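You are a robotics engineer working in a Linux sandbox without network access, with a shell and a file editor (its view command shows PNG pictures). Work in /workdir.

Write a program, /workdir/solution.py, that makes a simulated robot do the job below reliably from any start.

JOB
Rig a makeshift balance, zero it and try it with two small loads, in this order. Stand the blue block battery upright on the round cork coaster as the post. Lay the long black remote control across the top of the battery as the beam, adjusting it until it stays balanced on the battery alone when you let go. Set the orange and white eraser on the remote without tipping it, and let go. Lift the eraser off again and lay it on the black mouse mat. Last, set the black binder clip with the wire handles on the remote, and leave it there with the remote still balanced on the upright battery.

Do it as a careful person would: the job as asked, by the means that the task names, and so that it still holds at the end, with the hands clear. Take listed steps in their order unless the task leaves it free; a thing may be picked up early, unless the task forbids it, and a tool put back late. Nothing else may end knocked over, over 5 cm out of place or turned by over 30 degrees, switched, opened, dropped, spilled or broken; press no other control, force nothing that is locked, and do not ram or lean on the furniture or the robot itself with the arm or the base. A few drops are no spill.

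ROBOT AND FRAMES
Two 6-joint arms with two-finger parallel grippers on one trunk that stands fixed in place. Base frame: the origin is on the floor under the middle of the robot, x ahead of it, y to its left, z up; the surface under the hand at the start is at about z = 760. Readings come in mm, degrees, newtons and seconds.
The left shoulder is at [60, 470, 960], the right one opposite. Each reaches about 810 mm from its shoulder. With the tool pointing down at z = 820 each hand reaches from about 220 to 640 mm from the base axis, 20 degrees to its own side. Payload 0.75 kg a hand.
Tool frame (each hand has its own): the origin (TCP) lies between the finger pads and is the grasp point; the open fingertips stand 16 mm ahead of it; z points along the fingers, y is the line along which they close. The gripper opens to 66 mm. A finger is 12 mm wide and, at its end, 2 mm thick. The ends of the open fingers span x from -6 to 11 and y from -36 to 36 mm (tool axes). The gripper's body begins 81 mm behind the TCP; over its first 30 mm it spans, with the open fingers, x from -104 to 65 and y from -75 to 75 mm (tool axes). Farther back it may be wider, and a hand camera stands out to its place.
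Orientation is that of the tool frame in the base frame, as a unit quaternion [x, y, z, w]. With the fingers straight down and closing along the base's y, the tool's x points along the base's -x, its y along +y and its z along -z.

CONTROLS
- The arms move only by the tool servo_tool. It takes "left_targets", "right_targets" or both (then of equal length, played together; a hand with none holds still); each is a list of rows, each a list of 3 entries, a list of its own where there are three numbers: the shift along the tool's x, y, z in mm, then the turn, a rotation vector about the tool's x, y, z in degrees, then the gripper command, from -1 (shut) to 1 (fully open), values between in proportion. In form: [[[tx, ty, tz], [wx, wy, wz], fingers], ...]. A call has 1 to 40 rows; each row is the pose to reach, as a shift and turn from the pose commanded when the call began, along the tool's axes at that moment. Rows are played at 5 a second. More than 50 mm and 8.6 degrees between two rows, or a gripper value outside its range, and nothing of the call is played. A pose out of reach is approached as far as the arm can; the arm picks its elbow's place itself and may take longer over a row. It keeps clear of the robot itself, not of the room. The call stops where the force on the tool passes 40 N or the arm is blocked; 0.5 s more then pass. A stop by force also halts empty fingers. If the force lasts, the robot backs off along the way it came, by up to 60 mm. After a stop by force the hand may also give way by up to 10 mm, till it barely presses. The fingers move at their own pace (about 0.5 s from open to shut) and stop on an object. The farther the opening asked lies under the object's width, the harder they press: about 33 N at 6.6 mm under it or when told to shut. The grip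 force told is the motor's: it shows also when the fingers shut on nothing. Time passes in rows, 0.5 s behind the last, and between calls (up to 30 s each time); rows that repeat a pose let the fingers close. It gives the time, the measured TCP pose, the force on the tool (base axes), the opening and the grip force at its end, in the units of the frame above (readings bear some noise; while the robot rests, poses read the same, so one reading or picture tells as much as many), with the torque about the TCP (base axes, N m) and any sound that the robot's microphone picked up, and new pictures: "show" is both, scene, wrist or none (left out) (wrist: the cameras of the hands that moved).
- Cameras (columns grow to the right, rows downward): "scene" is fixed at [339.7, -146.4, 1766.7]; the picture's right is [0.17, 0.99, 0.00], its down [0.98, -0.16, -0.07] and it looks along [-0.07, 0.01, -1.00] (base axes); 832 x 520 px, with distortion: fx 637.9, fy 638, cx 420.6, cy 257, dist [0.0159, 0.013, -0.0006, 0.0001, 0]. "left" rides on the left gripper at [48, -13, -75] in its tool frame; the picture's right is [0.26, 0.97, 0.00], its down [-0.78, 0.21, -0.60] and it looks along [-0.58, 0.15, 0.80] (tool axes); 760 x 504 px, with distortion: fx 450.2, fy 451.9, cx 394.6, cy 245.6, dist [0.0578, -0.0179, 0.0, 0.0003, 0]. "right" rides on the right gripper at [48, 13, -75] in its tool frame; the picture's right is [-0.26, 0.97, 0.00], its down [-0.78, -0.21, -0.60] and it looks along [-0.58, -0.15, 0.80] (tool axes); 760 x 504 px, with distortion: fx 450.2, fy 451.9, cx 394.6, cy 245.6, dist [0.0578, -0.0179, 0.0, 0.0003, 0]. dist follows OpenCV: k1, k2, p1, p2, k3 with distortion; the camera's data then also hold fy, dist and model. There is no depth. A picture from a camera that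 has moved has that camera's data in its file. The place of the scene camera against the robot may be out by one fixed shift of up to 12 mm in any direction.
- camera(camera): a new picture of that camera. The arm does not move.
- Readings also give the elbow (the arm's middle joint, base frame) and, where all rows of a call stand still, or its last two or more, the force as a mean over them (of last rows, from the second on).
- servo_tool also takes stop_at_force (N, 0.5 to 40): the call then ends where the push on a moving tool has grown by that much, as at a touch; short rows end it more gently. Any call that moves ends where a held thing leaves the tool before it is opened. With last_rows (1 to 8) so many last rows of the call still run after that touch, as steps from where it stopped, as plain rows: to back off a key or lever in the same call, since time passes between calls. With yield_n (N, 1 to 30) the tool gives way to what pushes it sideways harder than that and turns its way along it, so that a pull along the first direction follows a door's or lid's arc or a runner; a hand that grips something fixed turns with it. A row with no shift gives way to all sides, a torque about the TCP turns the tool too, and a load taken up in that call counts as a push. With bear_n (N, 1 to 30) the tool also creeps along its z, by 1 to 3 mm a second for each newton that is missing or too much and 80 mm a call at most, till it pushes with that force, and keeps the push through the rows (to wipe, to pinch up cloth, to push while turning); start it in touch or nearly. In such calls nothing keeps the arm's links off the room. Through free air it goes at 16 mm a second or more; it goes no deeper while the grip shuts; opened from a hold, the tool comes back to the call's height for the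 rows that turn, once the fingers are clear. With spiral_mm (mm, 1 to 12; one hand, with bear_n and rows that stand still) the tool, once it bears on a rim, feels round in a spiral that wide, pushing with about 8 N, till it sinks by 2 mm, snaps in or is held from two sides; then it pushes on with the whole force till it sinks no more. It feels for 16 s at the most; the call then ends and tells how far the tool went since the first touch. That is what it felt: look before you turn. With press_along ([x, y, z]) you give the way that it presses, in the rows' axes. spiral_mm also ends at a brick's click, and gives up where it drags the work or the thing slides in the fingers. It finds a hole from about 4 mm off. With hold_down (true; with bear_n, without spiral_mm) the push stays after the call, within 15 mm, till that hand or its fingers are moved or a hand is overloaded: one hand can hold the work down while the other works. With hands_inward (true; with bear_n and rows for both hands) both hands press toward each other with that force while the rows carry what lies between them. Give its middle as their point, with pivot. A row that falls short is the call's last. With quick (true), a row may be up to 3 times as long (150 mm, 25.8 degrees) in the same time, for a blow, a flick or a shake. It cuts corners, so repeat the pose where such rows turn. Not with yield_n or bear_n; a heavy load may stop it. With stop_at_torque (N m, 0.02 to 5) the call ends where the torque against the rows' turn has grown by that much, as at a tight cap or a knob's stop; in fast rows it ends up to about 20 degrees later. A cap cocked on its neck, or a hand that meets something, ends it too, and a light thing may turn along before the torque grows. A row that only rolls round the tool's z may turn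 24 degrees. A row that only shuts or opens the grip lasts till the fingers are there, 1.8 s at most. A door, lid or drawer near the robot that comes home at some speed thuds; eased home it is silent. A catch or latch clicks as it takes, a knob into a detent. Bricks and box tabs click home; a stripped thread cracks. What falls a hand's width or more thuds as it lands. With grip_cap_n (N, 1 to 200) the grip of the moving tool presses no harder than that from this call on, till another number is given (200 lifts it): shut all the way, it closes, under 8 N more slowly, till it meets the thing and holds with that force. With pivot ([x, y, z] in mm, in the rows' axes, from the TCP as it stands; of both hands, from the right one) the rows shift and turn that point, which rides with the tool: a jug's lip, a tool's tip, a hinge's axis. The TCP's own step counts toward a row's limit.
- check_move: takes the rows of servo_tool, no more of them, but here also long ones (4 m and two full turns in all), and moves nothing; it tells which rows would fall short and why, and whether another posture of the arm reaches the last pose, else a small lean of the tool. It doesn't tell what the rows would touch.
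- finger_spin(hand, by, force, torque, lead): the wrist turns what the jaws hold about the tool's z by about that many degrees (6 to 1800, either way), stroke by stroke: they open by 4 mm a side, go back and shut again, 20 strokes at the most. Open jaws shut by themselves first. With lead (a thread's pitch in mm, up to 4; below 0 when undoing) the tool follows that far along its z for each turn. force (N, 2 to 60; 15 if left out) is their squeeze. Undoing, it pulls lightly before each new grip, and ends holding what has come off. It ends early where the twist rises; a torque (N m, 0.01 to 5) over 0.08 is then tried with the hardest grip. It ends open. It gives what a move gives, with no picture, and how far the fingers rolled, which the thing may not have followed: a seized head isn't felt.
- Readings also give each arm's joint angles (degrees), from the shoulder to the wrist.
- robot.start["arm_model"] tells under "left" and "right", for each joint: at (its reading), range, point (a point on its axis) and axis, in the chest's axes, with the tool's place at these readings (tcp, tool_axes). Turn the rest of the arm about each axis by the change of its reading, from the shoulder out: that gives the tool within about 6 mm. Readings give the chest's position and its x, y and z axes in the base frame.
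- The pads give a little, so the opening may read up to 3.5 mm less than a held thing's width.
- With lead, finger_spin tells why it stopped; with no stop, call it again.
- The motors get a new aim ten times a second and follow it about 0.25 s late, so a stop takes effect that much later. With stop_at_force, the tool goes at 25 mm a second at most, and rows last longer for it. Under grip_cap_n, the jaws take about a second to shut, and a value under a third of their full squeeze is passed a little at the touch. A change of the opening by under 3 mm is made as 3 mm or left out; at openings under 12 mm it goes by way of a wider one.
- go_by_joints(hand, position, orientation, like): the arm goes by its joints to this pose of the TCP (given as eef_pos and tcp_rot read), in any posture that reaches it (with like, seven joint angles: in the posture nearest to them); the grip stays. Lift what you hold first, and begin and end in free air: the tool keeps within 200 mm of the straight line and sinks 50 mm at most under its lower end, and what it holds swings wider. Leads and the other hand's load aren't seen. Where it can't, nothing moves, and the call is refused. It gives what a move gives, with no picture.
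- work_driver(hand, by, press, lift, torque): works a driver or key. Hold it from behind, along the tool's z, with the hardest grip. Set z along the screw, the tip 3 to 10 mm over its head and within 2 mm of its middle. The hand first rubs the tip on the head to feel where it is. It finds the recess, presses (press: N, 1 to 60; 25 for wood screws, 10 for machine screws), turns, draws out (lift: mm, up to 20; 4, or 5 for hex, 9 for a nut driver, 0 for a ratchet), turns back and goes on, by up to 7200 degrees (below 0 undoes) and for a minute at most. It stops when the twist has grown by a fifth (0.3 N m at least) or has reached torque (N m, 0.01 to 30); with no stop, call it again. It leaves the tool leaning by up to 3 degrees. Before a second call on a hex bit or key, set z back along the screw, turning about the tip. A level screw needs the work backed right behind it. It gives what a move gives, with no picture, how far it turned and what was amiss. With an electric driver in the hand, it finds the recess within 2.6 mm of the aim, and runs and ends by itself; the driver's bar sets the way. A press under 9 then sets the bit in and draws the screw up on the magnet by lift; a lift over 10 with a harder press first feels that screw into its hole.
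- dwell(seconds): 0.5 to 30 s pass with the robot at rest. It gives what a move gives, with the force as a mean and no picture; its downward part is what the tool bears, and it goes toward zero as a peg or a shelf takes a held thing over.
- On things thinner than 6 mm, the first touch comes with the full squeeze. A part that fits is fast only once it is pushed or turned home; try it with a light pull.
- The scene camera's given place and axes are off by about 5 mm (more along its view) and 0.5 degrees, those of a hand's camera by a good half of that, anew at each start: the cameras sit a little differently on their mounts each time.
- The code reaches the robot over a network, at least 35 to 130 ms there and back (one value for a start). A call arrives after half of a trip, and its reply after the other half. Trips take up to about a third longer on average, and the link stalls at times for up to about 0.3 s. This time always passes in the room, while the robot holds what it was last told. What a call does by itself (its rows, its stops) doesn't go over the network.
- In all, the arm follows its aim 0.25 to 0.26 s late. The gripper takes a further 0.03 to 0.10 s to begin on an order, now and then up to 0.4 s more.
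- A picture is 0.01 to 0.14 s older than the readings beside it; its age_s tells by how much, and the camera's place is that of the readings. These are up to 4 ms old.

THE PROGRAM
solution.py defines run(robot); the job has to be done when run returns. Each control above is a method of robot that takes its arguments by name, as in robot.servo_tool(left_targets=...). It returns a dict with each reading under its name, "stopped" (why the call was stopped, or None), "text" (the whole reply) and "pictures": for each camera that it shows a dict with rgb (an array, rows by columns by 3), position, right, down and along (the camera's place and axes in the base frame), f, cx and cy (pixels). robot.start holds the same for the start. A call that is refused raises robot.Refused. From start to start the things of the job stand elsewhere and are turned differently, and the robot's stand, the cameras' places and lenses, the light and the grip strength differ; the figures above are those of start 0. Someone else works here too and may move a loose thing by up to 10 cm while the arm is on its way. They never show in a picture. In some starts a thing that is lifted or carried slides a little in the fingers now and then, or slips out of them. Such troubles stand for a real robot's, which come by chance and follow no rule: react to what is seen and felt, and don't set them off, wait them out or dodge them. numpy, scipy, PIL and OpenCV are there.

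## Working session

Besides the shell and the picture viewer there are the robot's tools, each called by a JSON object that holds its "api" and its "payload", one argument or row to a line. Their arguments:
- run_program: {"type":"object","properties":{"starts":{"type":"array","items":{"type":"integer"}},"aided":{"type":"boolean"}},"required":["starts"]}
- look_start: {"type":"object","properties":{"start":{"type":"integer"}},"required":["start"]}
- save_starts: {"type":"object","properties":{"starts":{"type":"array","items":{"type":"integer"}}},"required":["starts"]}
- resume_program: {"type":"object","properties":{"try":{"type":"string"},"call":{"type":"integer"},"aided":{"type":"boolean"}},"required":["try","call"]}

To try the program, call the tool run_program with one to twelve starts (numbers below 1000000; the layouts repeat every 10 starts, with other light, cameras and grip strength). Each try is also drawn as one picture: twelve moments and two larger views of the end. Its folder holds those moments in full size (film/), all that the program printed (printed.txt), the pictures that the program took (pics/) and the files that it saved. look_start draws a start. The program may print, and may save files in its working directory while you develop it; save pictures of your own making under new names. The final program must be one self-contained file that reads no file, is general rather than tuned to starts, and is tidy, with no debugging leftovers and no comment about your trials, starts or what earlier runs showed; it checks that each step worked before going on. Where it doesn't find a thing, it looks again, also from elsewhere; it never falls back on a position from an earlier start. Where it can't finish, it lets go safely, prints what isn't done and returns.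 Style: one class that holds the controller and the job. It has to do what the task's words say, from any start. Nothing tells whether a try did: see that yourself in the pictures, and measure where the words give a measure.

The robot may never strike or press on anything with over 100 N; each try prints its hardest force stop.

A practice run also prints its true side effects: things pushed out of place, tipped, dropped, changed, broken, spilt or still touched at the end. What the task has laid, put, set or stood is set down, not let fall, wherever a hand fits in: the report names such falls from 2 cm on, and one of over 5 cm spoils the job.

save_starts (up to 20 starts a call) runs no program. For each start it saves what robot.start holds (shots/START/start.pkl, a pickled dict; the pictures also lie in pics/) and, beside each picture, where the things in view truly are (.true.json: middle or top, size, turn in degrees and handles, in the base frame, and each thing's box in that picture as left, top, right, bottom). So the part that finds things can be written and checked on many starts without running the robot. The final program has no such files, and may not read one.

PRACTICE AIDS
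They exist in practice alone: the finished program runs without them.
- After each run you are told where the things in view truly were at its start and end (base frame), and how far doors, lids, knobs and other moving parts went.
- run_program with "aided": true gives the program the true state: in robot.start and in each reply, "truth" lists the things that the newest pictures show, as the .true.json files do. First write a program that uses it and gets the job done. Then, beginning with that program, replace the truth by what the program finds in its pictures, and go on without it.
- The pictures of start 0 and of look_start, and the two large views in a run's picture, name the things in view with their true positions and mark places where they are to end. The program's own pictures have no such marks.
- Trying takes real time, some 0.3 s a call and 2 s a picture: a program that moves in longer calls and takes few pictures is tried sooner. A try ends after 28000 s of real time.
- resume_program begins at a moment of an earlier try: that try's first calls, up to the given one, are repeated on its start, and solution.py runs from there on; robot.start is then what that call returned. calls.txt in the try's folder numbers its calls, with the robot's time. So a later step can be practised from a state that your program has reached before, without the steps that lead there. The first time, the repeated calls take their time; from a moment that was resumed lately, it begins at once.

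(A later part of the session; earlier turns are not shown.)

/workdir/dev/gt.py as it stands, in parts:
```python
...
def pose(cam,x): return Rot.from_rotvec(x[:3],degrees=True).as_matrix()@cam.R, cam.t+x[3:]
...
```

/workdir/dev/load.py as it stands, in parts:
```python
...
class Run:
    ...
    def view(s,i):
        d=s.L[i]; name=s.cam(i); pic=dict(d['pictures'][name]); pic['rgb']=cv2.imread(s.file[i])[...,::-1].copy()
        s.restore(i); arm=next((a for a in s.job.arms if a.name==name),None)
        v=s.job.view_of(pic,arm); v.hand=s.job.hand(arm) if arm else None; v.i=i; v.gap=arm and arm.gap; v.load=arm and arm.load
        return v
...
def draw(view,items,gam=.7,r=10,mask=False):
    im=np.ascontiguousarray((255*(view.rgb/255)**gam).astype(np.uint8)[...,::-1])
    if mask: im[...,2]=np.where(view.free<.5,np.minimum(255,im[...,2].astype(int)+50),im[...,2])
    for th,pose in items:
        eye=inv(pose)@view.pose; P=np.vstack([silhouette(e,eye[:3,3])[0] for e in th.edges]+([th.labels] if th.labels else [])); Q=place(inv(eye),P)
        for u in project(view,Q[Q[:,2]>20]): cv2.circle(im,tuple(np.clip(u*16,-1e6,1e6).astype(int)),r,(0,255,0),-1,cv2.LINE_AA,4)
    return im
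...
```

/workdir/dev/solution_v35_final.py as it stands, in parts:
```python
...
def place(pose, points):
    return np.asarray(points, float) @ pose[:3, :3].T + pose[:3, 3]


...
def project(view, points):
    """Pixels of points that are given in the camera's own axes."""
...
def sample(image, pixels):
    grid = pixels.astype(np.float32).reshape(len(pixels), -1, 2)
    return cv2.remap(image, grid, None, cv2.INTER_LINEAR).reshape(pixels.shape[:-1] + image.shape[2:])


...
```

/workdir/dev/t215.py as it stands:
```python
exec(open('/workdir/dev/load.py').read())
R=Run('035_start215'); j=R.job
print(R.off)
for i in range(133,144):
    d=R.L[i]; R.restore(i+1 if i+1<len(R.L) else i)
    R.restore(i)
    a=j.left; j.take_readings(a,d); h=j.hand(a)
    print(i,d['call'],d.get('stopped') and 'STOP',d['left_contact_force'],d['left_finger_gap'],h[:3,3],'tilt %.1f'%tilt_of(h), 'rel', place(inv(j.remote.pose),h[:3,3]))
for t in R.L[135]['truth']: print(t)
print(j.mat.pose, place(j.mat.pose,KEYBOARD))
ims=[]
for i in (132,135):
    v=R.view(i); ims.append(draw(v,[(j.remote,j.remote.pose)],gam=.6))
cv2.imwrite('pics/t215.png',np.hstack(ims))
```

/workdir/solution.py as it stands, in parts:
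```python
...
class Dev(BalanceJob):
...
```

```bash
cd /workdir; sed -i "s/^    d=R.L\[i\]; R.restore(i+1.*/    d=R.L[i]\n    if 'left_tcp_rot' not in d: continue/" dev/t215.py; sed -i 's/range(133,144)/list(range(133,144))+list(range(161,180))/' dev/t215.py; python3 dev/t215.py
```

```text
[[ 1.00 -0.01  0.00  4.64]
 [ 0.01  1.00  0.00  0.58]
 [ 0.00  0.00  1.00 -0.00]
 [ 0.00  0.00  0.00  1.00]]
133 servo_tool None [-7.1, 2.8, -2.5] 60.1 [ 359.18  247.57  885.63] tilt 24.1 rel [-19.46  -1.36 125.57]
134 servo_tool None [1.4, 0.0, 1.6] 60.1 [ 361.22  243.59  797.58] tilt 24.4 rel [-15.47   0.64  37.53]
136 servo_tool None [-2.3, 2.2, 1.6] 60.1 [ 358.93  227.50  786.89] tilt 24.3 rel [-0.37 -1.09 26.38]
137 servo_tool None [-1.0, 1.3, 0.7] 60.1 [ 358.88  225.91  771.80] tilt 24.0 rel [ 1.21 -1.16 11.30]
138 servo_tool None [-6.2, 2.7, 3.1] 59.4 [ 359.16  227.14  771.71] tilt 23.9 rel [-0.02 -0.85 11.21]
139 servo_tool None [-10.7, 9.2, 14.9] 58.0 [ 360.26  227.19  771.60] tilt 24.3 rel [-0.03  0.25 11.10]
140 servo_tool None [-7.6, 5.4, 14.7] 58.0 [ 360.39  226.97  771.60] tilt 24.4 rel [  0.19   0.37  11.10]
141 servo_tool None [-13.8, 12.2, 20.7] 57.6 [ 360.68  226.77  771.50] tilt 24.4 rel [  0.40   0.66  11.00]
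142 servo_tool STOP [-1.9, 2.3, 7.4] 58.3 [ 360.05  226.79  771.60] tilt 24.3 rel [  0.36   0.03  11.10]
143 servo_tool None [9.5, -3.8, -2.0] 60.1 [ 363.15  227.42  823.87] tilt 23.7 rel [-0.15  3.08 63.37]
161 servo_tool None [0.0, 1.2, 0.4] 60.1 [ 363.21  226.20  786.19] tilt 24.5 rel [  1.31   3.08  25.92]
162 servo_tool None [-1.5, -0.1, -2.9] 60.1 [ 359.89  227.43  785.09] tilt 24.2 rel [-0.01 -0.21 24.81]
163 servo_tool None [-8.5, 5.2, 4.3] 59.8 [ 361.66  226.58  777.12] tilt 24.1 rel [  0.87   1.55  16.85]
164 servo_tool None [-7.6, 5.5, 15.1] 58.7 [ 362.63  226.39  776.90] tilt 24.7 rel [  1.09   2.52  16.62]
165 servo_tool None [-12.9, 8.7, 14.5] 59.4 [ 362.52  226.30  776.80] tilt 24.6 rel [  1.18   2.41  16.52]
166 servo_tool None [-5.1, 6.4, 14.9] 59.0 [ 362.77  226.23  776.71] tilt 24.5 rel [  1.26   2.65  16.44]
167 servo_tool None [0.0, 4.7, 16.6] 59.0 [ 362.57  226.23  776.71] tilt 24.5 rel [  1.25   2.45  16.43]
168 servo_tool None [-7.6, 8.9, 16.2] 59.8 [ 362.30  226.37  776.62] tilt 24.2 rel [  1.10   2.19  16.35]
169 servo_tool None [-11.8, 9.5, 17.9] 59.0 [ 362.56  226.16  776.72] tilt 24.2 rel [  1.32   2.44  16.44]
170 servo_tool None [-10.8, 10.0, 21.2] 58.7 [ 362.88  226.16  776.72] tilt 24.3 rel [  1.34   2.75  16.44]
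171 servo_tool None [-8.7, 9.7, 19.9] 59.0 [ 362.86  226.11  776.70] tilt 24.6 rel [  1.38   2.73  16.43]
172 servo_tool None [-8.8, 10.3, 25.6] 59.0 [ 362.76  226.21  776.70] tilt 24.6 rel [  1.28   2.64  16.43]
173 servo_tool None [-10.9, 11.0, 25.4] 58.7 [ 362.98  226.22  776.61] tilt 24.6 rel [  1.27   2.86  16.33]
174 servo_tool None [-15.6, 12.5, 22.4] 59.4 [ 362.58  226.23  776.81] tilt 24.5 rel [  1.26   2.46  16.53]
175 servo_tool None [-10.9, 9.4, 24.3] 59.0 [ 362.68  226.26  776.61] tilt 24.3 rel [  1.23   2.56  16.34]
176 servo_tool None [-12.2, 9.1, 21.0] 59.4 [ 362.66  226.21  776.70] tilt 24.6 rel [  1.28   2.54  16.43]
177 servo_tool None [-4.3, 7.5, 23.3] 59.4 [ 362.57  226.23  776.71] tilt 24.5 rel [  1.25   2.45  16.43]
178 servo_tool STOP [-0.5, 0.7, 5.2] 59.0 [ 362.81  226.01  776.70] tilt 24.7 rel [  1.48   2.69  16.43]
179 servo_tool None [6.2, -2.9, -8.2] 60.1 [ 355.12  228.33  817.94] tilt 22.9 rel [-1.02 -4.99 57.66]
{'name': 'block battery', 'centre': [480.0, -10.0, 793.0], 'size': [26.0, 18.0, 48.0], 'yaw': -48.0, 'tilt': 0, 'foot_top_z': [769.0, 817.0]}
{'name': 'coaster', 'centre': [480.0, -10.0, 766.0], 'size': [100.0, 100.0, 6.0], 'yaw': -90.0, 'tilt': 0, 'foot_top_z': [763.0, 769.0]}
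{'name': 'remote control', 'centre': [358.0, 226.0, 769.0], 'size': [46.0, 175.0, 17.0], 'yaw': -179.0, 'tilt': 0, 'foot_top_z': [760.0, 777.0]}
{'name': 'eraser', 'centre': [380.0, 0.0, 769.0], 'size': [62.0, 22.0, 12.0], 'yaw': -90.0, 'tilt': 0, 'foot_top_z': [763.0, 775.0]}
{'name': 'mouse mat', 'centre': [471.0, -93.0, 761.0], 'size': [320.0, 274.0, 3.0], 'yaw': -91.0, 'tilt': 0, 'foot_top_z': [760.0, 763.0]}
{'name': 'binder clip', 'centre': [380.0, -110.0, 771.0], 'size': [32.0, 53.0, 17.0], 'yaw': 0.0, 'tilt': 0, 'foot_top_z': [763.0, 780.0]}
{'name': 'second ctrl key', 'centre': [409.0, 242.0, 785.0], 'handles': [[409.0, 242.0, 790.0]], 'moves': 'slides', 'axis': [0.0, 0.0, -1.0], 'now': -0.0, 'shut_open': [0.0, 4.0]}
{'name': 'menu key', 'centre': [409.0, 266.0, 785.0], 'handles': [[409.0, 266.0, 790.0]], 'moves': 'slides', 'axis': [0.0, 0.0, -1.0], 'now': -0.0, 'shut_open': [0.0, 4.0]}
{'name': 'left key', 'centre': [409.0, 216.0, 785.0], 'handles': [[409.0, 216.0, 790.0]], 'moves': 'slides', 'axis': [0.0, 0.0, -1.0], 'now': -0.0, 'shut_open': [0.0, 4.0]}
{'name': 'fn key', 'centre': [408.0, 290.0, 785.0], 'handles': [[408.0, 290.0, 790.0]], 'moves': 'slides', 'axis': [0.0, 0.0, -1.0], 'now': -0.0, 'shut_open': [0.0, 4.0]}
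{'name': 'down key', 'centre': [409.0, 197.0, 785.0], 'handles': [[409.0, 197.0, 790.0]], 'moves': 'slides', 'axis': [0.0, 0.0, -1.0], 'now': -0.0, 'shut_open': [0.0, 4.0]}
{'name': 'second shift key', 'centre': [428.0, 257.0, 786.0], 'handles': [[428.0, 257.0, 792.0]], 'moves': 'slides', 'axis': [0.0, 0.0, -1.0], 'now': -0.0, 'shut_open': [0.0, 4.0]}
{'name': 'right key', 'centre': [409.0, 178.0, 785.0], 'handles': [[409.0, 178.0, 790.0]], 'moves': 'slides', 'axis': [0.0, 0.0, -1.0], 'now': -0.0, 'shut_open': [0.0, 4.0]}
{'name': 'up key', 'centre': [428.0, 197.0, 786.0], 'handles': [[428.0, 197.0, 792.0]], 'moves': 'slides', 'axis': [0.0, 0.0, -1.0], 'now': -0.0, 'shut_open': [0.0, 4.0]}
{'name': 'slash key', 'centre': [427.0, 292.0, 786.0], 'handles': [[427.0, 292.0, 792.0]], 'moves': 'slides', 'axis': [0.0, 0.0, -1.0], 'now': -0.0, 'shut_open': [0.0, 4.0]}
{'name': 'second alt key', 'centre': [408.0, 314.0, 785.0], 'handles': [[408.0, 314.0, 790.0]], 'moves': 'slides', 'axis': [0.0, 0.0, -1.0], 'now': -0.0, 'shut_open': [0.0, 4.0]}
[[  1.00   0.02  -0.00 476.60]
 [ -0.02   1.00  -0.00 -89.12]
 [  0.00   0.00   1.00 760.00]
 [  0.00   0.00   0.00   1.00]] [[ 402.22   85.03  760.00]
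 [ 545.95  529.91  795.05]]
```

View /workdir/pics/t215.png

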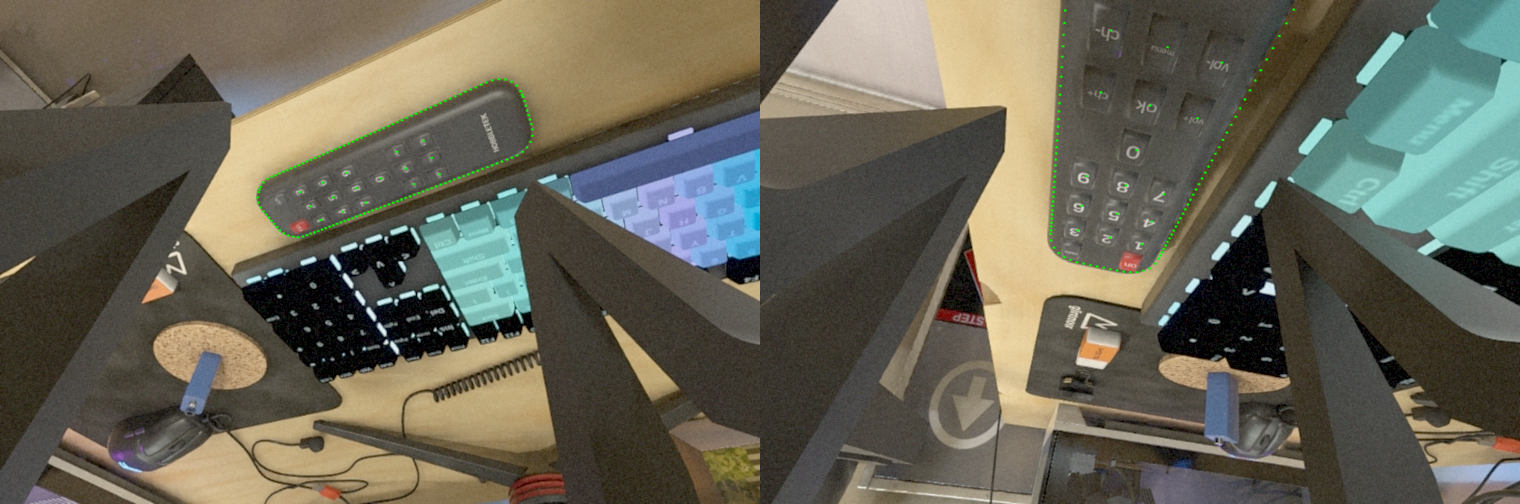

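```bash
cd /workdir; grep -h "MOVED" runs/*/trace.txt | grep -E "tilt 0>0" | awk '{$1="";$2="";$3="";print}' | sort -u | grep -E " -?0\.0\]" | cut -c1-130 | head -90; ls runs | wc -l
```

```text
   MOVED battery [ 21.0 7.0 0.0] tilt 0>0 yaw -50.0>-88.0 at [501.0, -57.0, 793.0]
   MOVED battery [ 23.0 2.0 0.0] tilt 0>0 yaw -52.0>-48.0 at [504.0, -58.0, 793.0]
   MOVED battery [ 4.0 -0.0 0.0] tilt 0>0 yaw -52.0>-52.0 at [492.0, -4.0, 793.0]
   MOVED battery [ 4.0 3.0 -0.0] tilt 0>0 yaw -90.0>-90.0 at [410.0, -180.0, 787.0]
   MOVED battery [ 4.0 3.0 0.0] tilt 0>0 yaw -52.0>-58.0 at [496.0, -1.0, 793.0]
   MOVED battery [ 4.0 3.0 0.0] tilt 0>0 yaw -58.0>-66.0 at [500.0, 2.0, 793.0]
   MOVED battery [ 6.0 1.0 -0.0] tilt 0>0 yaw -90.0>-90.0 at [410.0, -180.0, 787.0]
   MOVED battery [ 6.0 3.0 0.0] tilt 0>0 yaw -90.0>-90.0 at [460.0, -130.0, 787.0]
   MOVED battery [ 7.0 1.0 -0.0] tilt 0>0 yaw -90.0>-90.0 at [410.0, -180.0, 787.0]
   MOVED battery [ 7.0 5.0 0.0] tilt 0>0 yaw -48.0>-59.0 at [488.0, -4.0, 793.0]
   MOVED binder clip [ 0.0 -84.0 -0.0] tilt 0>0 yaw 0.0>0.0 at [332.0, -195.0, 771.0]
   MOVED binder clip [ 1.0 65.0 0.0] tilt 0>0 yaw 0.0>1.0 at [331.0, -95.0, 771.0]
   MOVED binder clip [ 18.0 -62.0 0.0] tilt 0>0 yaw 0.0>0.0 at [398.0, -172.0, 771.0]
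   MOVED binder clip [ 36.0 -74.0 0.0] tilt 0>0 yaw 0.0>-1.0 at [415.0, -184.0, 771.0]
   MOVED binder clip [ 4.0 -71.0 0.0] tilt 0>0 yaw 0.0>0.0 at [334.0, -181.0, 771.0]
   MOVED binder clip [ 4.0 2.0 -0.0] tilt 0>0 yaw 0.0>0.0 at [330.0, -160.0, 771.0]
   MOVED binder clip [ 5.0 4.0 0.0] tilt 0>0 yaw 0.0>0.0 at [335.0, -106.0, 771.0]
   MOVED binder clip [ 6.0 1.0 -0.0] tilt 0>0 yaw 0.0>0.0 at [330.0, -160.0, 771.0]
   MOVED binder clip [ 6.0 2.0 0.0] tilt 0>0 yaw 0.0>0.0 at [380.0, -110.0, 771.0]
   MOVED binder clip [ 7.0 1.0 -0.0] tilt 0>0 yaw 0.0>0.0 at [330.0, -160.0, 771.0]
   MOVED binder clip [-2.0 87.0 0.0] tilt 0>0 yaw 0.0>0.0 at [328.0, -23.0, 771.0]
   MOVED binder clip [-4.0 1.0 0.0] tilt 0>0 yaw 0.0>-9.0 at [326.0, -159.0, 771.0]
   MOVED binder clip [-4.0 99.0 0.0] tilt 0>0 yaw 0.0>1.0 at [376.0, -11.0, 771.0]
   MOVED coaster [ 3.0 3.0 -0.0] tilt 0>0 yaw -90.0>-90.0 at [430.0, -60.0, 766.0]
   MOVED coaster [ 5.0 3.0 0.0] tilt 0>0 yaw -90.0>-90.0 at [480.0, -10.0, 766.0]
   MOVED coaster [ 5.0 4.0 0.0] tilt 0>0 yaw -90.0>-90.0 at [435.0, -6.0, 766.0]
   MOVED coaster [ 6.0 1.0 -0.0] tilt 0>0 yaw -90.0>-90.0 at [430.0, -60.0, 766.0]
   MOVED coaster [ 7.0 1.0 -0.0] tilt 0>0 yaw -90.0>-90.0 at [430.0, -60.0, 766.0]
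   MOVED eraser [ 5.0 2.0 0.0] tilt 0>0 yaw -90.0>-90.0 at [380.0, 0.0, 769.0]
   MOVED eraser [ 5.0 4.0 0.0] tilt 0>0 yaw -90.0>-90.0 at [335.0, 4.0, 769.0]
   MOVED eraser [ 6.0 1.0 -0.0] tilt 0>0 yaw -90.0>-90.0 at [330.0, -50.0, 769.0]
   MOVED eraser [ 7.0 1.0 -0.0] tilt 0>0 yaw -90.0>-90.0 at [330.0, -50.0, 769.0]
   MOVED eraser [-0.0 31.0 0.0] tilt 0>0 yaw -90.0>-90.0 at [330.0, -19.0, 769.0]
   MOVED eraser [-10.0 -8.0 0.0] tilt 0>0 yaw -90.0>-76.0 at [370.0, -8.0, 769.0]
   MOVED eraser [-20.0 -47.0 0.0] tilt 0>0 yaw -174.0>-168.0 at [403.0, -211.0, 769.0]
   MOVED eraser [-5.0 -4.0 0.0] tilt 0>0 yaw -90.0>-84.0 at [325.0, -54.0, 769.0]
   MOVED eraser [-7.0 -0.0 0.0] tilt 0>0 yaw -90.0>-80.0 at [373.0, -50.0, 769.0]
   MOVED mouse mat [ 3.0 3.0 0.0] tilt 0>0 yaw -91.0>-91.0 at [428.0, -87.0, 761.0]
   MOVED mouse mat [ 4.0 3.0 -0.0] tilt 0>0 yaw -91.0>-91.0 at [421.0, -143.0, 761.0]
   MOVED mouse mat [ 4.0 3.0 0.0] tilt 0>0 yaw -91.0>-91.0 at [425.0, -90.0, 761.0]
   MOVED mouse mat [ 5.0 3.0 0.0] tilt 0>0 yaw -91.0>-91.0 at [471.0, -93.0, 761.0]
   MOVED mouse mat [ 6.0 1.0 -0.0] tilt 0>0 yaw -91.0>-91.0 at [421.0, -143.0, 761.0]
   MOVED mouse mat [ 7.0 1.0 -0.0] tilt 0>0 yaw -91.0>-91.0 at [421.0, -143.0, 761.0]
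   MOVED remote control [ 11.0 -28.0 0.0] tilt 0>0 yaw 175.0>175.0 at [301.0, 140.0, 769.0]
   MOVED remote control [ 11.0 44.0 0.0] tilt 0>0 yaw 175.0>174.0 at [301.0, 212.0, 769.0]
   MOVED remote control [ 17.0 25.0 0.0] tilt 0>0 yaw -10.0>-10.0 at [347.0, 146.0, 769.0]
   MOVED remote control [ 20.0 43.0 0.0] tilt 0>0 yaw -172.0>-171.0 at [299.0, 233.0, 769.0]
   MOVED remote control [ 20.0 55.0 0.0] tilt 0>0 yaw -175.0>-176.0 at [343.0, 225.0, 769.0]
   MOVED remote control [ 22.0 62.0 0.0] tilt 0>0 yaw -179.0>-179.0 at [358.0, 226.0, 769.0]
   MOVED remote control [ 23.0 31.0 0.0] tilt 0>0 yaw 5.0>5.0 at [297.0, 236.0, 769.0]
   MOVED remote control [ 5.0 1.0 -0.0] tilt 0>0 yaw 175.0>175.0 at [290.0, 168.0, 769.0]
   MOVED remote control [ 5.0 2.0 0.0] tilt 0>0 yaw -179.0>-179.0 at [336.0, 164.0, 769.0]
   MOVED remote control [ 5.0 5.0 0.0] tilt 0>0 yaw 33.0>31.0 at [453.0, -27.0, 777.0]
   MOVED remote control [ 6.0 61.0 0.0] tilt 0>0 yaw -179.0>-179.0 at [342.0, 225.0, 769.0]
   MOVED remote control [ 6.0 97.0 0.0] tilt 0>0 yaw -177.0>-177.0 at [334.0, 261.0, 769.0]
   MOVED remote control [ 7.0 1.0 -0.0] tilt 0>0 yaw 175.0>175.0 at [290.0, 168.0, 769.0]
143
```

```bash
cd /workdir; cat > dev/t215b.py <<'E'
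exec(open('/workdir/dev/load.py').read())
R=Run('035_start215'); j=R.job
print(R.idx)
ims=[]
for i in (113,116,130,135):
    v=R.view(i); im=draw(v,[],gam=.6)
    for (x,z,c) in ((-77,0,(0,0,255)),(-77,15,(0,255,0)),(-77,20,(255,0,0)),(-82,0,(0,255,255))):
        P=place(j.mat.pose,[(x,y,z) for y in range(173,500,6)]); Q=place(inv(v.pose),P)
        for u in project(v,Q[Q[:,2]>20]): cv2.circle(im,tuple(np.clip(u*16,-1e6,1e6).astype(int)),14,c,-1,cv2.LINE_AA,4)
    ims.append(im)
cv2.imwrite('pics/t215.png',np.vstack([np.hstack(ims[:2]),np.hstack(ims[2:])]))
E
python3 dev/t215b.py
```

```text
[7, 9, 11, 13, 16, 19, 23, 26, 29, 31, 34, 36, 39, 43, 46, 50, 53, 55, 58, 62, 71, 74, 77, 99, 105, 110, 113, 116, 123, 127, 130, 132, 135, 149, 154, 157, 160, 185, 190, 193, 196, 207, 212, 215, 218, 243, 248, 251, 254, 266, 271, 274, 277]
```

View /workdir/pics/t215.png

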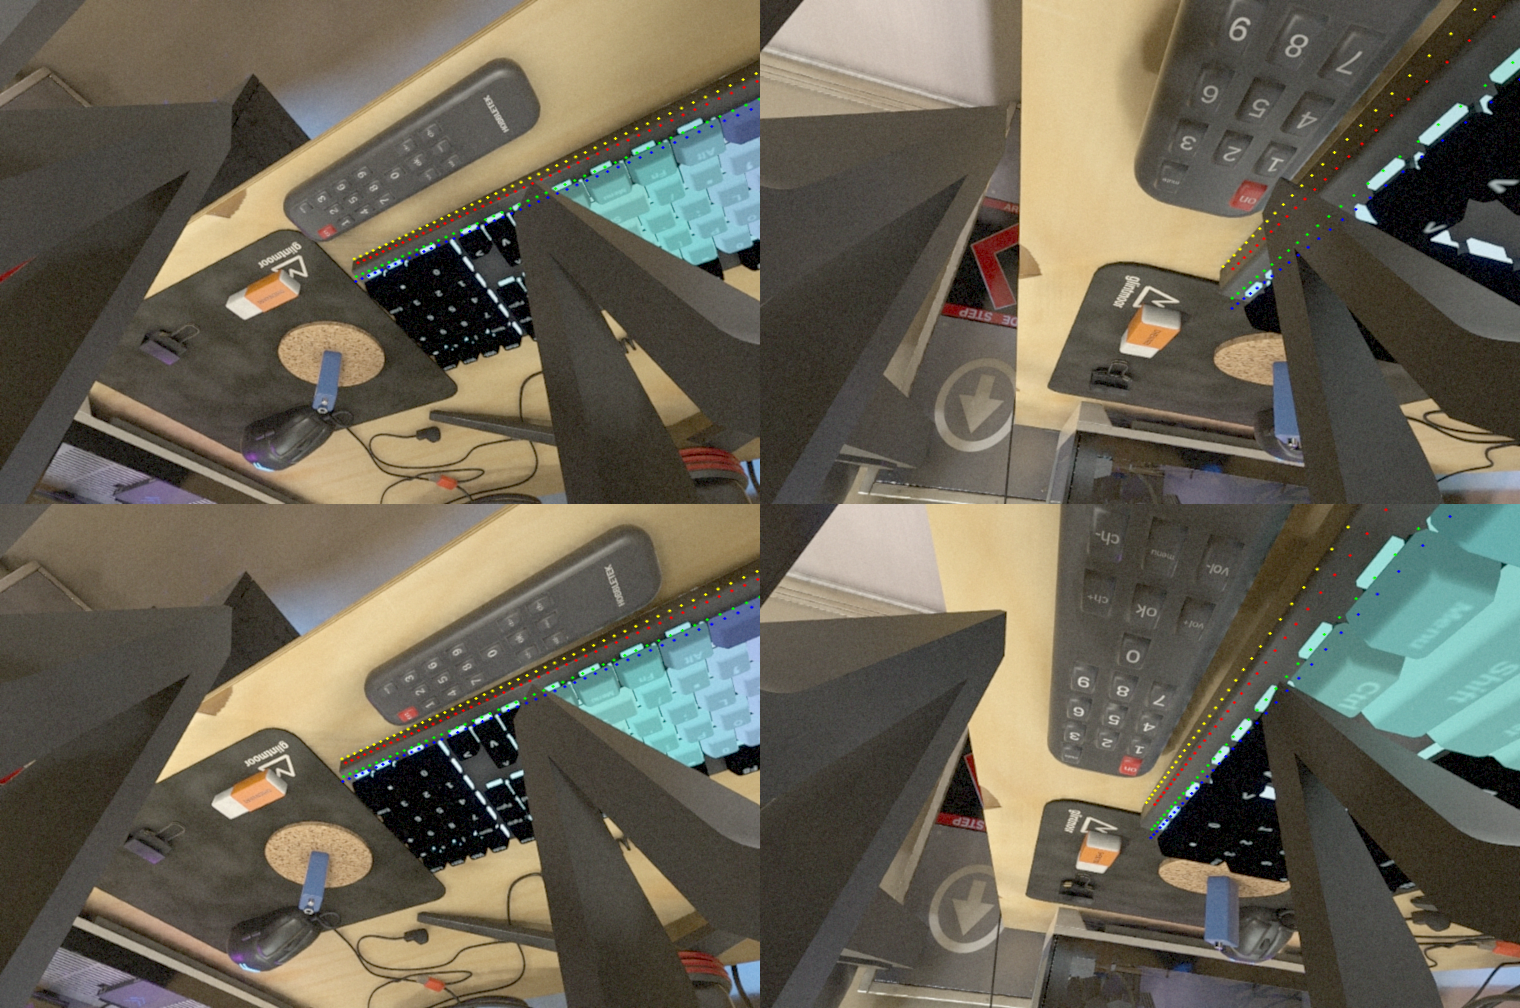

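```bash
cd /workdir; cat > dev/t215c.py <<'E'
exec(open('/workdir/dev/load.py').read())
R=Run('035_start215'); j=R.job
ims=[]
for i in (113,130,132,116,135):
    v=R.view(i)
    row=[]
    for z in (0,20):
        xs=np.arange(-120,-50,.25); ys=np.arange(150,480,.25)
        G=np.dstack(np.meshgrid(xs,ys,z,indexing='ij'))
        P=place(j.mat.pose,G); u=project(v,place(inv(v.pose),P)); im=sample(v.rgb,u)
        im=np.ascontiguousarray((255*(im/255)**.5).astype(np.uint8)[...,::-1])
        for x in range(-100,-59,10):
            r=int((x+120)*4); im[r,::6]=(0,0,255); cv2.putText(im,str(x),(2,r),0,.35,(0,255,255))
        for y in range(170,480,50):
            c=int((y-150)*4); im[::6,c]=(0,255,0)
        cv2.putText(im,'%d z=%d cam %s'%(i,z,place(inv(j.mat.pose),v.pose[:3,3]).round()),(200,20),0,.5,(255,255,255))
        row.append(im[40:240])
        cv2.putText(row[-1],'%d z=%d cam %s'%(i,z,place(inv(j.mat.pose),v.pose[:3,3]).round()),(200,20),0,.5,(255,255,255))
    ims.append(row[0])
cv2.imwrite('pics/t215.png',np.vstack(ims))
E
python3 dev/t215c.py
```

```text
(no output)
```

View /workdir/pics/t215.png

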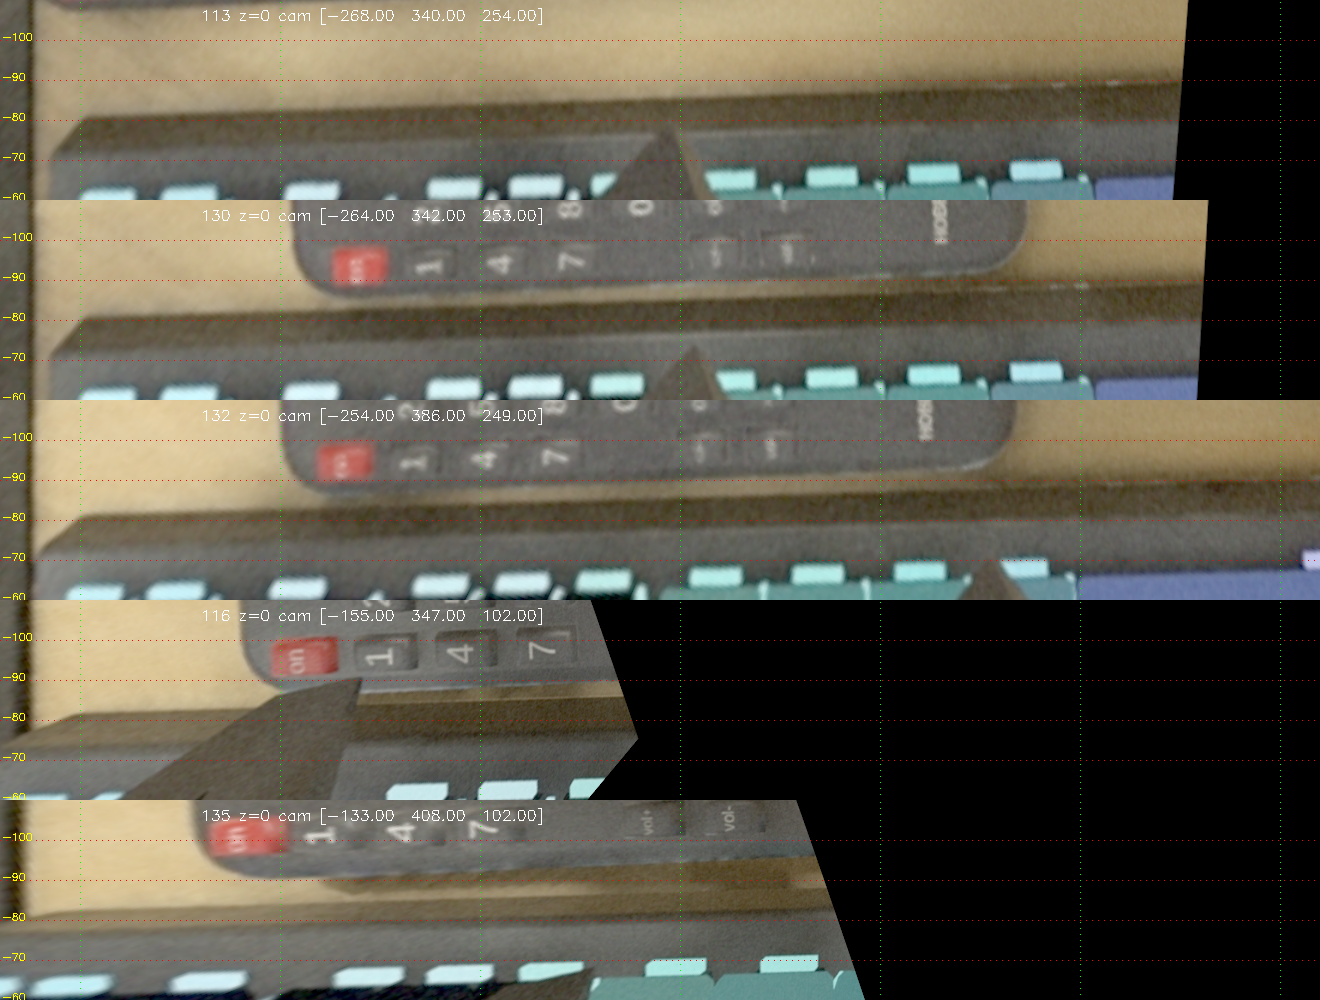

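```bash
cd /workdir; cat dev/mkresume.py; cat dev/mk.sh; sed -n 138,146p runs/035_start215/calls.txt | cut -c1-160
```

```text
import sys,pickle,base64
run,k,extra=sys.argv[1],int(sys.argv[2]),sys.argv[3]
L=pickle.load(open('/workdir/runs/'+run+'/log.pkl','rb'))
print('L0,STATE=pickle.loads(__import__("base64").b64decode(%r))'%base64.b64encode(pickle.dumps((L[0],L[k+1]['state']))))
print('''
_init3=Dev.__init__
def init3(s,robot):
    robot.start=L0; robot.log[0]=dict(L0); _init3(s,robot)
    for t in s.things: vars(t).update(vars(t.postures[STATE['post'][t.name]]),pose=STATE['poses'][t.name])
    for a in s.arms:
        vars(a).update(STATE['arms'][a.name]); a.load=next((t for t in s.things if t.name==a.load),None)
    s.calibrated,s.eraser_tried=STATE['flags']; s.ready=True
    c=next(t for t in L0['truth'] if t['name']=='coaster')['centre']; s.off=frame(s.coaster.pose[:3,3]-np.array([c[0],c[1],763.]))
    %s
Dev.__init__=init3
'''%extra)
#!/bin/bash
cd /workdir; cat $(ls src/p[0-9]*.py | LC_ALL=C sort) dev/harness.py > solution.py; python3 -m py_compile solution.py && wc -l solution.py
138 329.2 s servo_tool
139 331.0 s servo_tool
140 332.8 s servo_tool
141 334.5 s servo_tool
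142 336.2 s servo_tool
143 339.6 s servo_tool
144 342.0 s servo_tool
145 348.0 s servo_tool
146 349.6 s servo_tool
```

```bash
cd /workdir; dev/mk.sh; python3 dev/mkresume.py 035_start215 141 "pass" >> solution.py; cat >> solution.py <<'E'
def r2(s):
    for cam in ('left','scene','right'):
        o=s.robot.camera(camera=cam)
        print(cam,[(t['name'],t['centre'],t.get('now')) for t in o['truth'] if 'key' in t['name'] and abs(t['centre'][1]-227)<60 or 'remote' in t['name'] or 'board' in t['name']])
    print(s.robot.dwell(seconds=1)['text'][:900])
Dev.run=r2
E
```

```text
1464 solution.py
```

{"api": "resume_program", "payload": {
  "try": "035_start215",
  "call": 141,
  "aided": true
}}

```text
start 215: the program ran to its end; ended at 336 s after 4 calls; force stops 0; side effects: keyboard is still touched; picture: runs/036_start215/film.png
truly, at the start (base frame, mm): block battery middle [460.0, -130.0, 787.0], turned -90.0 degrees; coaster middle [480.0, -10.0, 766.0], turned -90.0 degrees; remote control middle [336.0, 164.0, 769.0], turned -179.0 degrees; eraser middle [380.0, 0.0, 769.0], turned -90.0 degrees; mouse mat middle [471.0, -93.0, 761.0], turned -91.0 degrees; binder clip middle [380.0, -110.0, 771.0], turned 0.0 degrees; number pad dot key middle [410.0, 116.0, 785.0], slid to -0.0 (shut 0.0, open 4.0); number pad enter key middle [420.0, 97.0, 786.0], slid to -0.0 (shut 0.0, open 4.0); number pad zero key middle [410.0, 145.0, 785.0], slid to -0.0 (shut 0.0, open 4.0); number pad three key middle [429.0, 116.0, 786.0], slid to -0.0 (shut 0.0, open 4.0); number pad two key middle [429.0, 135.0, 786.0], slid to -0.0 (shut 0.0, open 4.0); number pad one key middle [429.0, 154.0, 786.0], slid to -0.0 (shut 0.0, open 4.0); number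 pad six key middle [448.0, 116.0, 787.0], slid to -0.0 (shut 0.0, open 4.0); right key middle [409.0, 178.0, 785.0], slid to -0.0 (shut 0.0, open 4.0); number pad five key middle [448.0, 135.0, 787.0], slid to -0.0 (shut 0.0, open 4.0); number pad plus key middle [458.0, 97.0, 788.0], slid to -0.0 (shut 0.0, open 4.0)
truly, at the end (base frame, mm): block battery middle [480.0, -10.0, 793.0], turned -48.0 degrees; coaster middle [480.0, -10.0, 766.0], turned -90.0 degrees; remote control middle [358.0, 226.0, 769.0], turned -179.0 degrees; eraser middle [380.0, 0.0, 769.0], turned -90.0 degrees; mouse mat middle [471.0, -93.0, 761.0], turned -91.0 degrees; binder clip middle [380.0, -110.0, 771.0], turned 0.0 degrees; left key middle [409.0, 216.0, 785.0], slid to -0.0 (shut 0.0, open 4.0); second ctrl key middle [409.0, 242.0, 785.0], slid to -0.0 (shut 0.0, open 4.0); down key middle [409.0, 197.0, 785.0], slid to -0.0 (shut 0.0, open 4.0); menu key middle [409.0, 266.0, 785.0], slid to -0.0 (shut 0.0, open 4.0); right key middle [409.0, 178.0, 785.0], slid to -0.0 (shut 0.0, open 4.0); second shift key middle [428.0, 257.0, 786.0], slid to -0.0 (shut 0.0, open 4.0); up key middle [428.0, 197.0, 786.0], slid to -0.0 (shut 0.0, open 4.0); fn key middle [408.0, 290.0, 785.0], slid to -0.0 (shut 0.0, open 4.0); enter key middle [447.0, 252.0, 787.0], slid to -0.0 (shut 0.0, open 4.0); slash key middle [427.0, 292.0, 786.0], slid to -0.0 (shut 0.0, open 4.0)
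truly, parts that move: number pad dot key slides from 0 (shut) to 4 (open) mm: -0 at the start, -0 to -0 on the way, -0 at the end; number pad enter key slides from 0 (shut) to 4 (open) mm: -0 at the start, -0 to -0 on the way, -0 at the end; number pad zero key slides from 0 (shut) to 4 (open) mm: -0 at the start, -0 to -0 on the way, -0 at the end; number pad three key slides from 0 (shut) to 4 (open) mm: -0 at the start, -0 to -0 on the way, -0 at the end; number pad two key slides from 0 (shut) to 4 (open) mm: -0 at the start, -0 to -0 on the way, -0 at the end; number pad one key slides from 0 (shut) to 4 (open) mm: -0 at the start, -0 to -0 on the way, -0 at the end; number pad six key slides from 0 (shut) to 4 (open) mm: -0 at the start, -0 to -0 on the way, -0 at the end; right key slides from 0 (shut) to 4 (open) mm: -0 at the start, -0 to -0 on the way, -0 at the end
key 295.6
left [('remote control', [358.0, 226.0, 769.0], None), ('left key', [409.0, 216.0, 785.0], -0.0), ('second ctrl key', [409.0, 242.0, 785.0], -0.0), ('down key', [409.0, 197.0, 785.0], -0.0), ('menu key', [409.0, 266.0, 785.0], -0.0), ('right key', [409.0, 178.0, 785.0], -0.0), ('second shift key', [428.0, 257.0, 786.0], -0.0), ('up key', [428.0, 197.0, 786.0], -0.0), ('enter key', [447.0, 252.0, 787.0], -0.0)]
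scene [('remote control', [358.0, 226.0, 769.0], None), ('left key', [409.0, 216.0, 785.0], -0.0), ('second ctrl key', [409.0, 242.0, 785.0], -0.0), ('down key', [409.0, 197.0, 785.0], -0.0), ('menu key', [409.0, 266.0, 785.0], -0.0), ('right key', [409.0, 178.0, 785.0], -0.0), ('second shift key', [428.0, 257.0, 786.0], -0.0), ('up key', [428.0, 197.0, 786.0], -0.0), ('enter key', [447.0, 252.0, 787.0], -0.0)]
right [('remote control', [358.0, 226.0, 769.0], None), ('left key', [409.0, 216.0, 785.0], -0.0), ('second ctrl key', [409.0, 242.0, 785.0], -0.0), ('down key', [409.0, 197.0, 785.0], -0.0), ('menu key', [409.0, 266.0, 785.0], -0.0), ('right key', [409.0, 178.0, 785.0], -0.0), ('second shift key', [428.0, 257.0, 786.0], -0.0), ('up key', [428.0, 197.0, 786.0], -0.0), ('enter key', [447.0, 252.0, 787.0], -0.0)]
clock: 336.3
left_eef_pos: [358.3, 224.6, 787.6]
left_tcp_rot: [0.703, 0.678, -0.149, 0.152]
left_contact_force: [-12.4, 12.0, 21.3]
left_mean force: [-13.64, 11.87, 20.28]
left_ft_torque: [0.16, -0.64, 0.58]
left_finger_gap: 57.6
left_grip_force: 0.0
left_joint angles: [28.5, 22.2, 0.0, 122.9, 45.4, 31.0, -102.3]
left_elbow: [208.0, 390.1, 1214.9]
right_eef_pos: [164.0, -298.2, 975.4]
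right_tcp_rot: [-0.571, 0.82, -0.015, -0.006]
right_contact_force: [0.5, 0.5, -0.2]
right_mean force: [0.27, 0.57, -0.58]
right_ft_torque: [-0.03, -0.02, 0.0]
right_finger_gap: 65.9
right_grip_force: 0.0
right_joint angles: [60.0, -27.1, 0.0, 132.4, -1.3, 76.1, -9.4]
right_elbow: [17.9, -542.9, 1254.0]
chest position: [-0.5, 0.1, 959.9]
chest axes: [[1.0, 0.0, 0.0006], [0.0, 1.0, -0.0001], [-0.0006, 0.0001, 1.0]]
calls 5 pictures 4 real 5 s events 0
```

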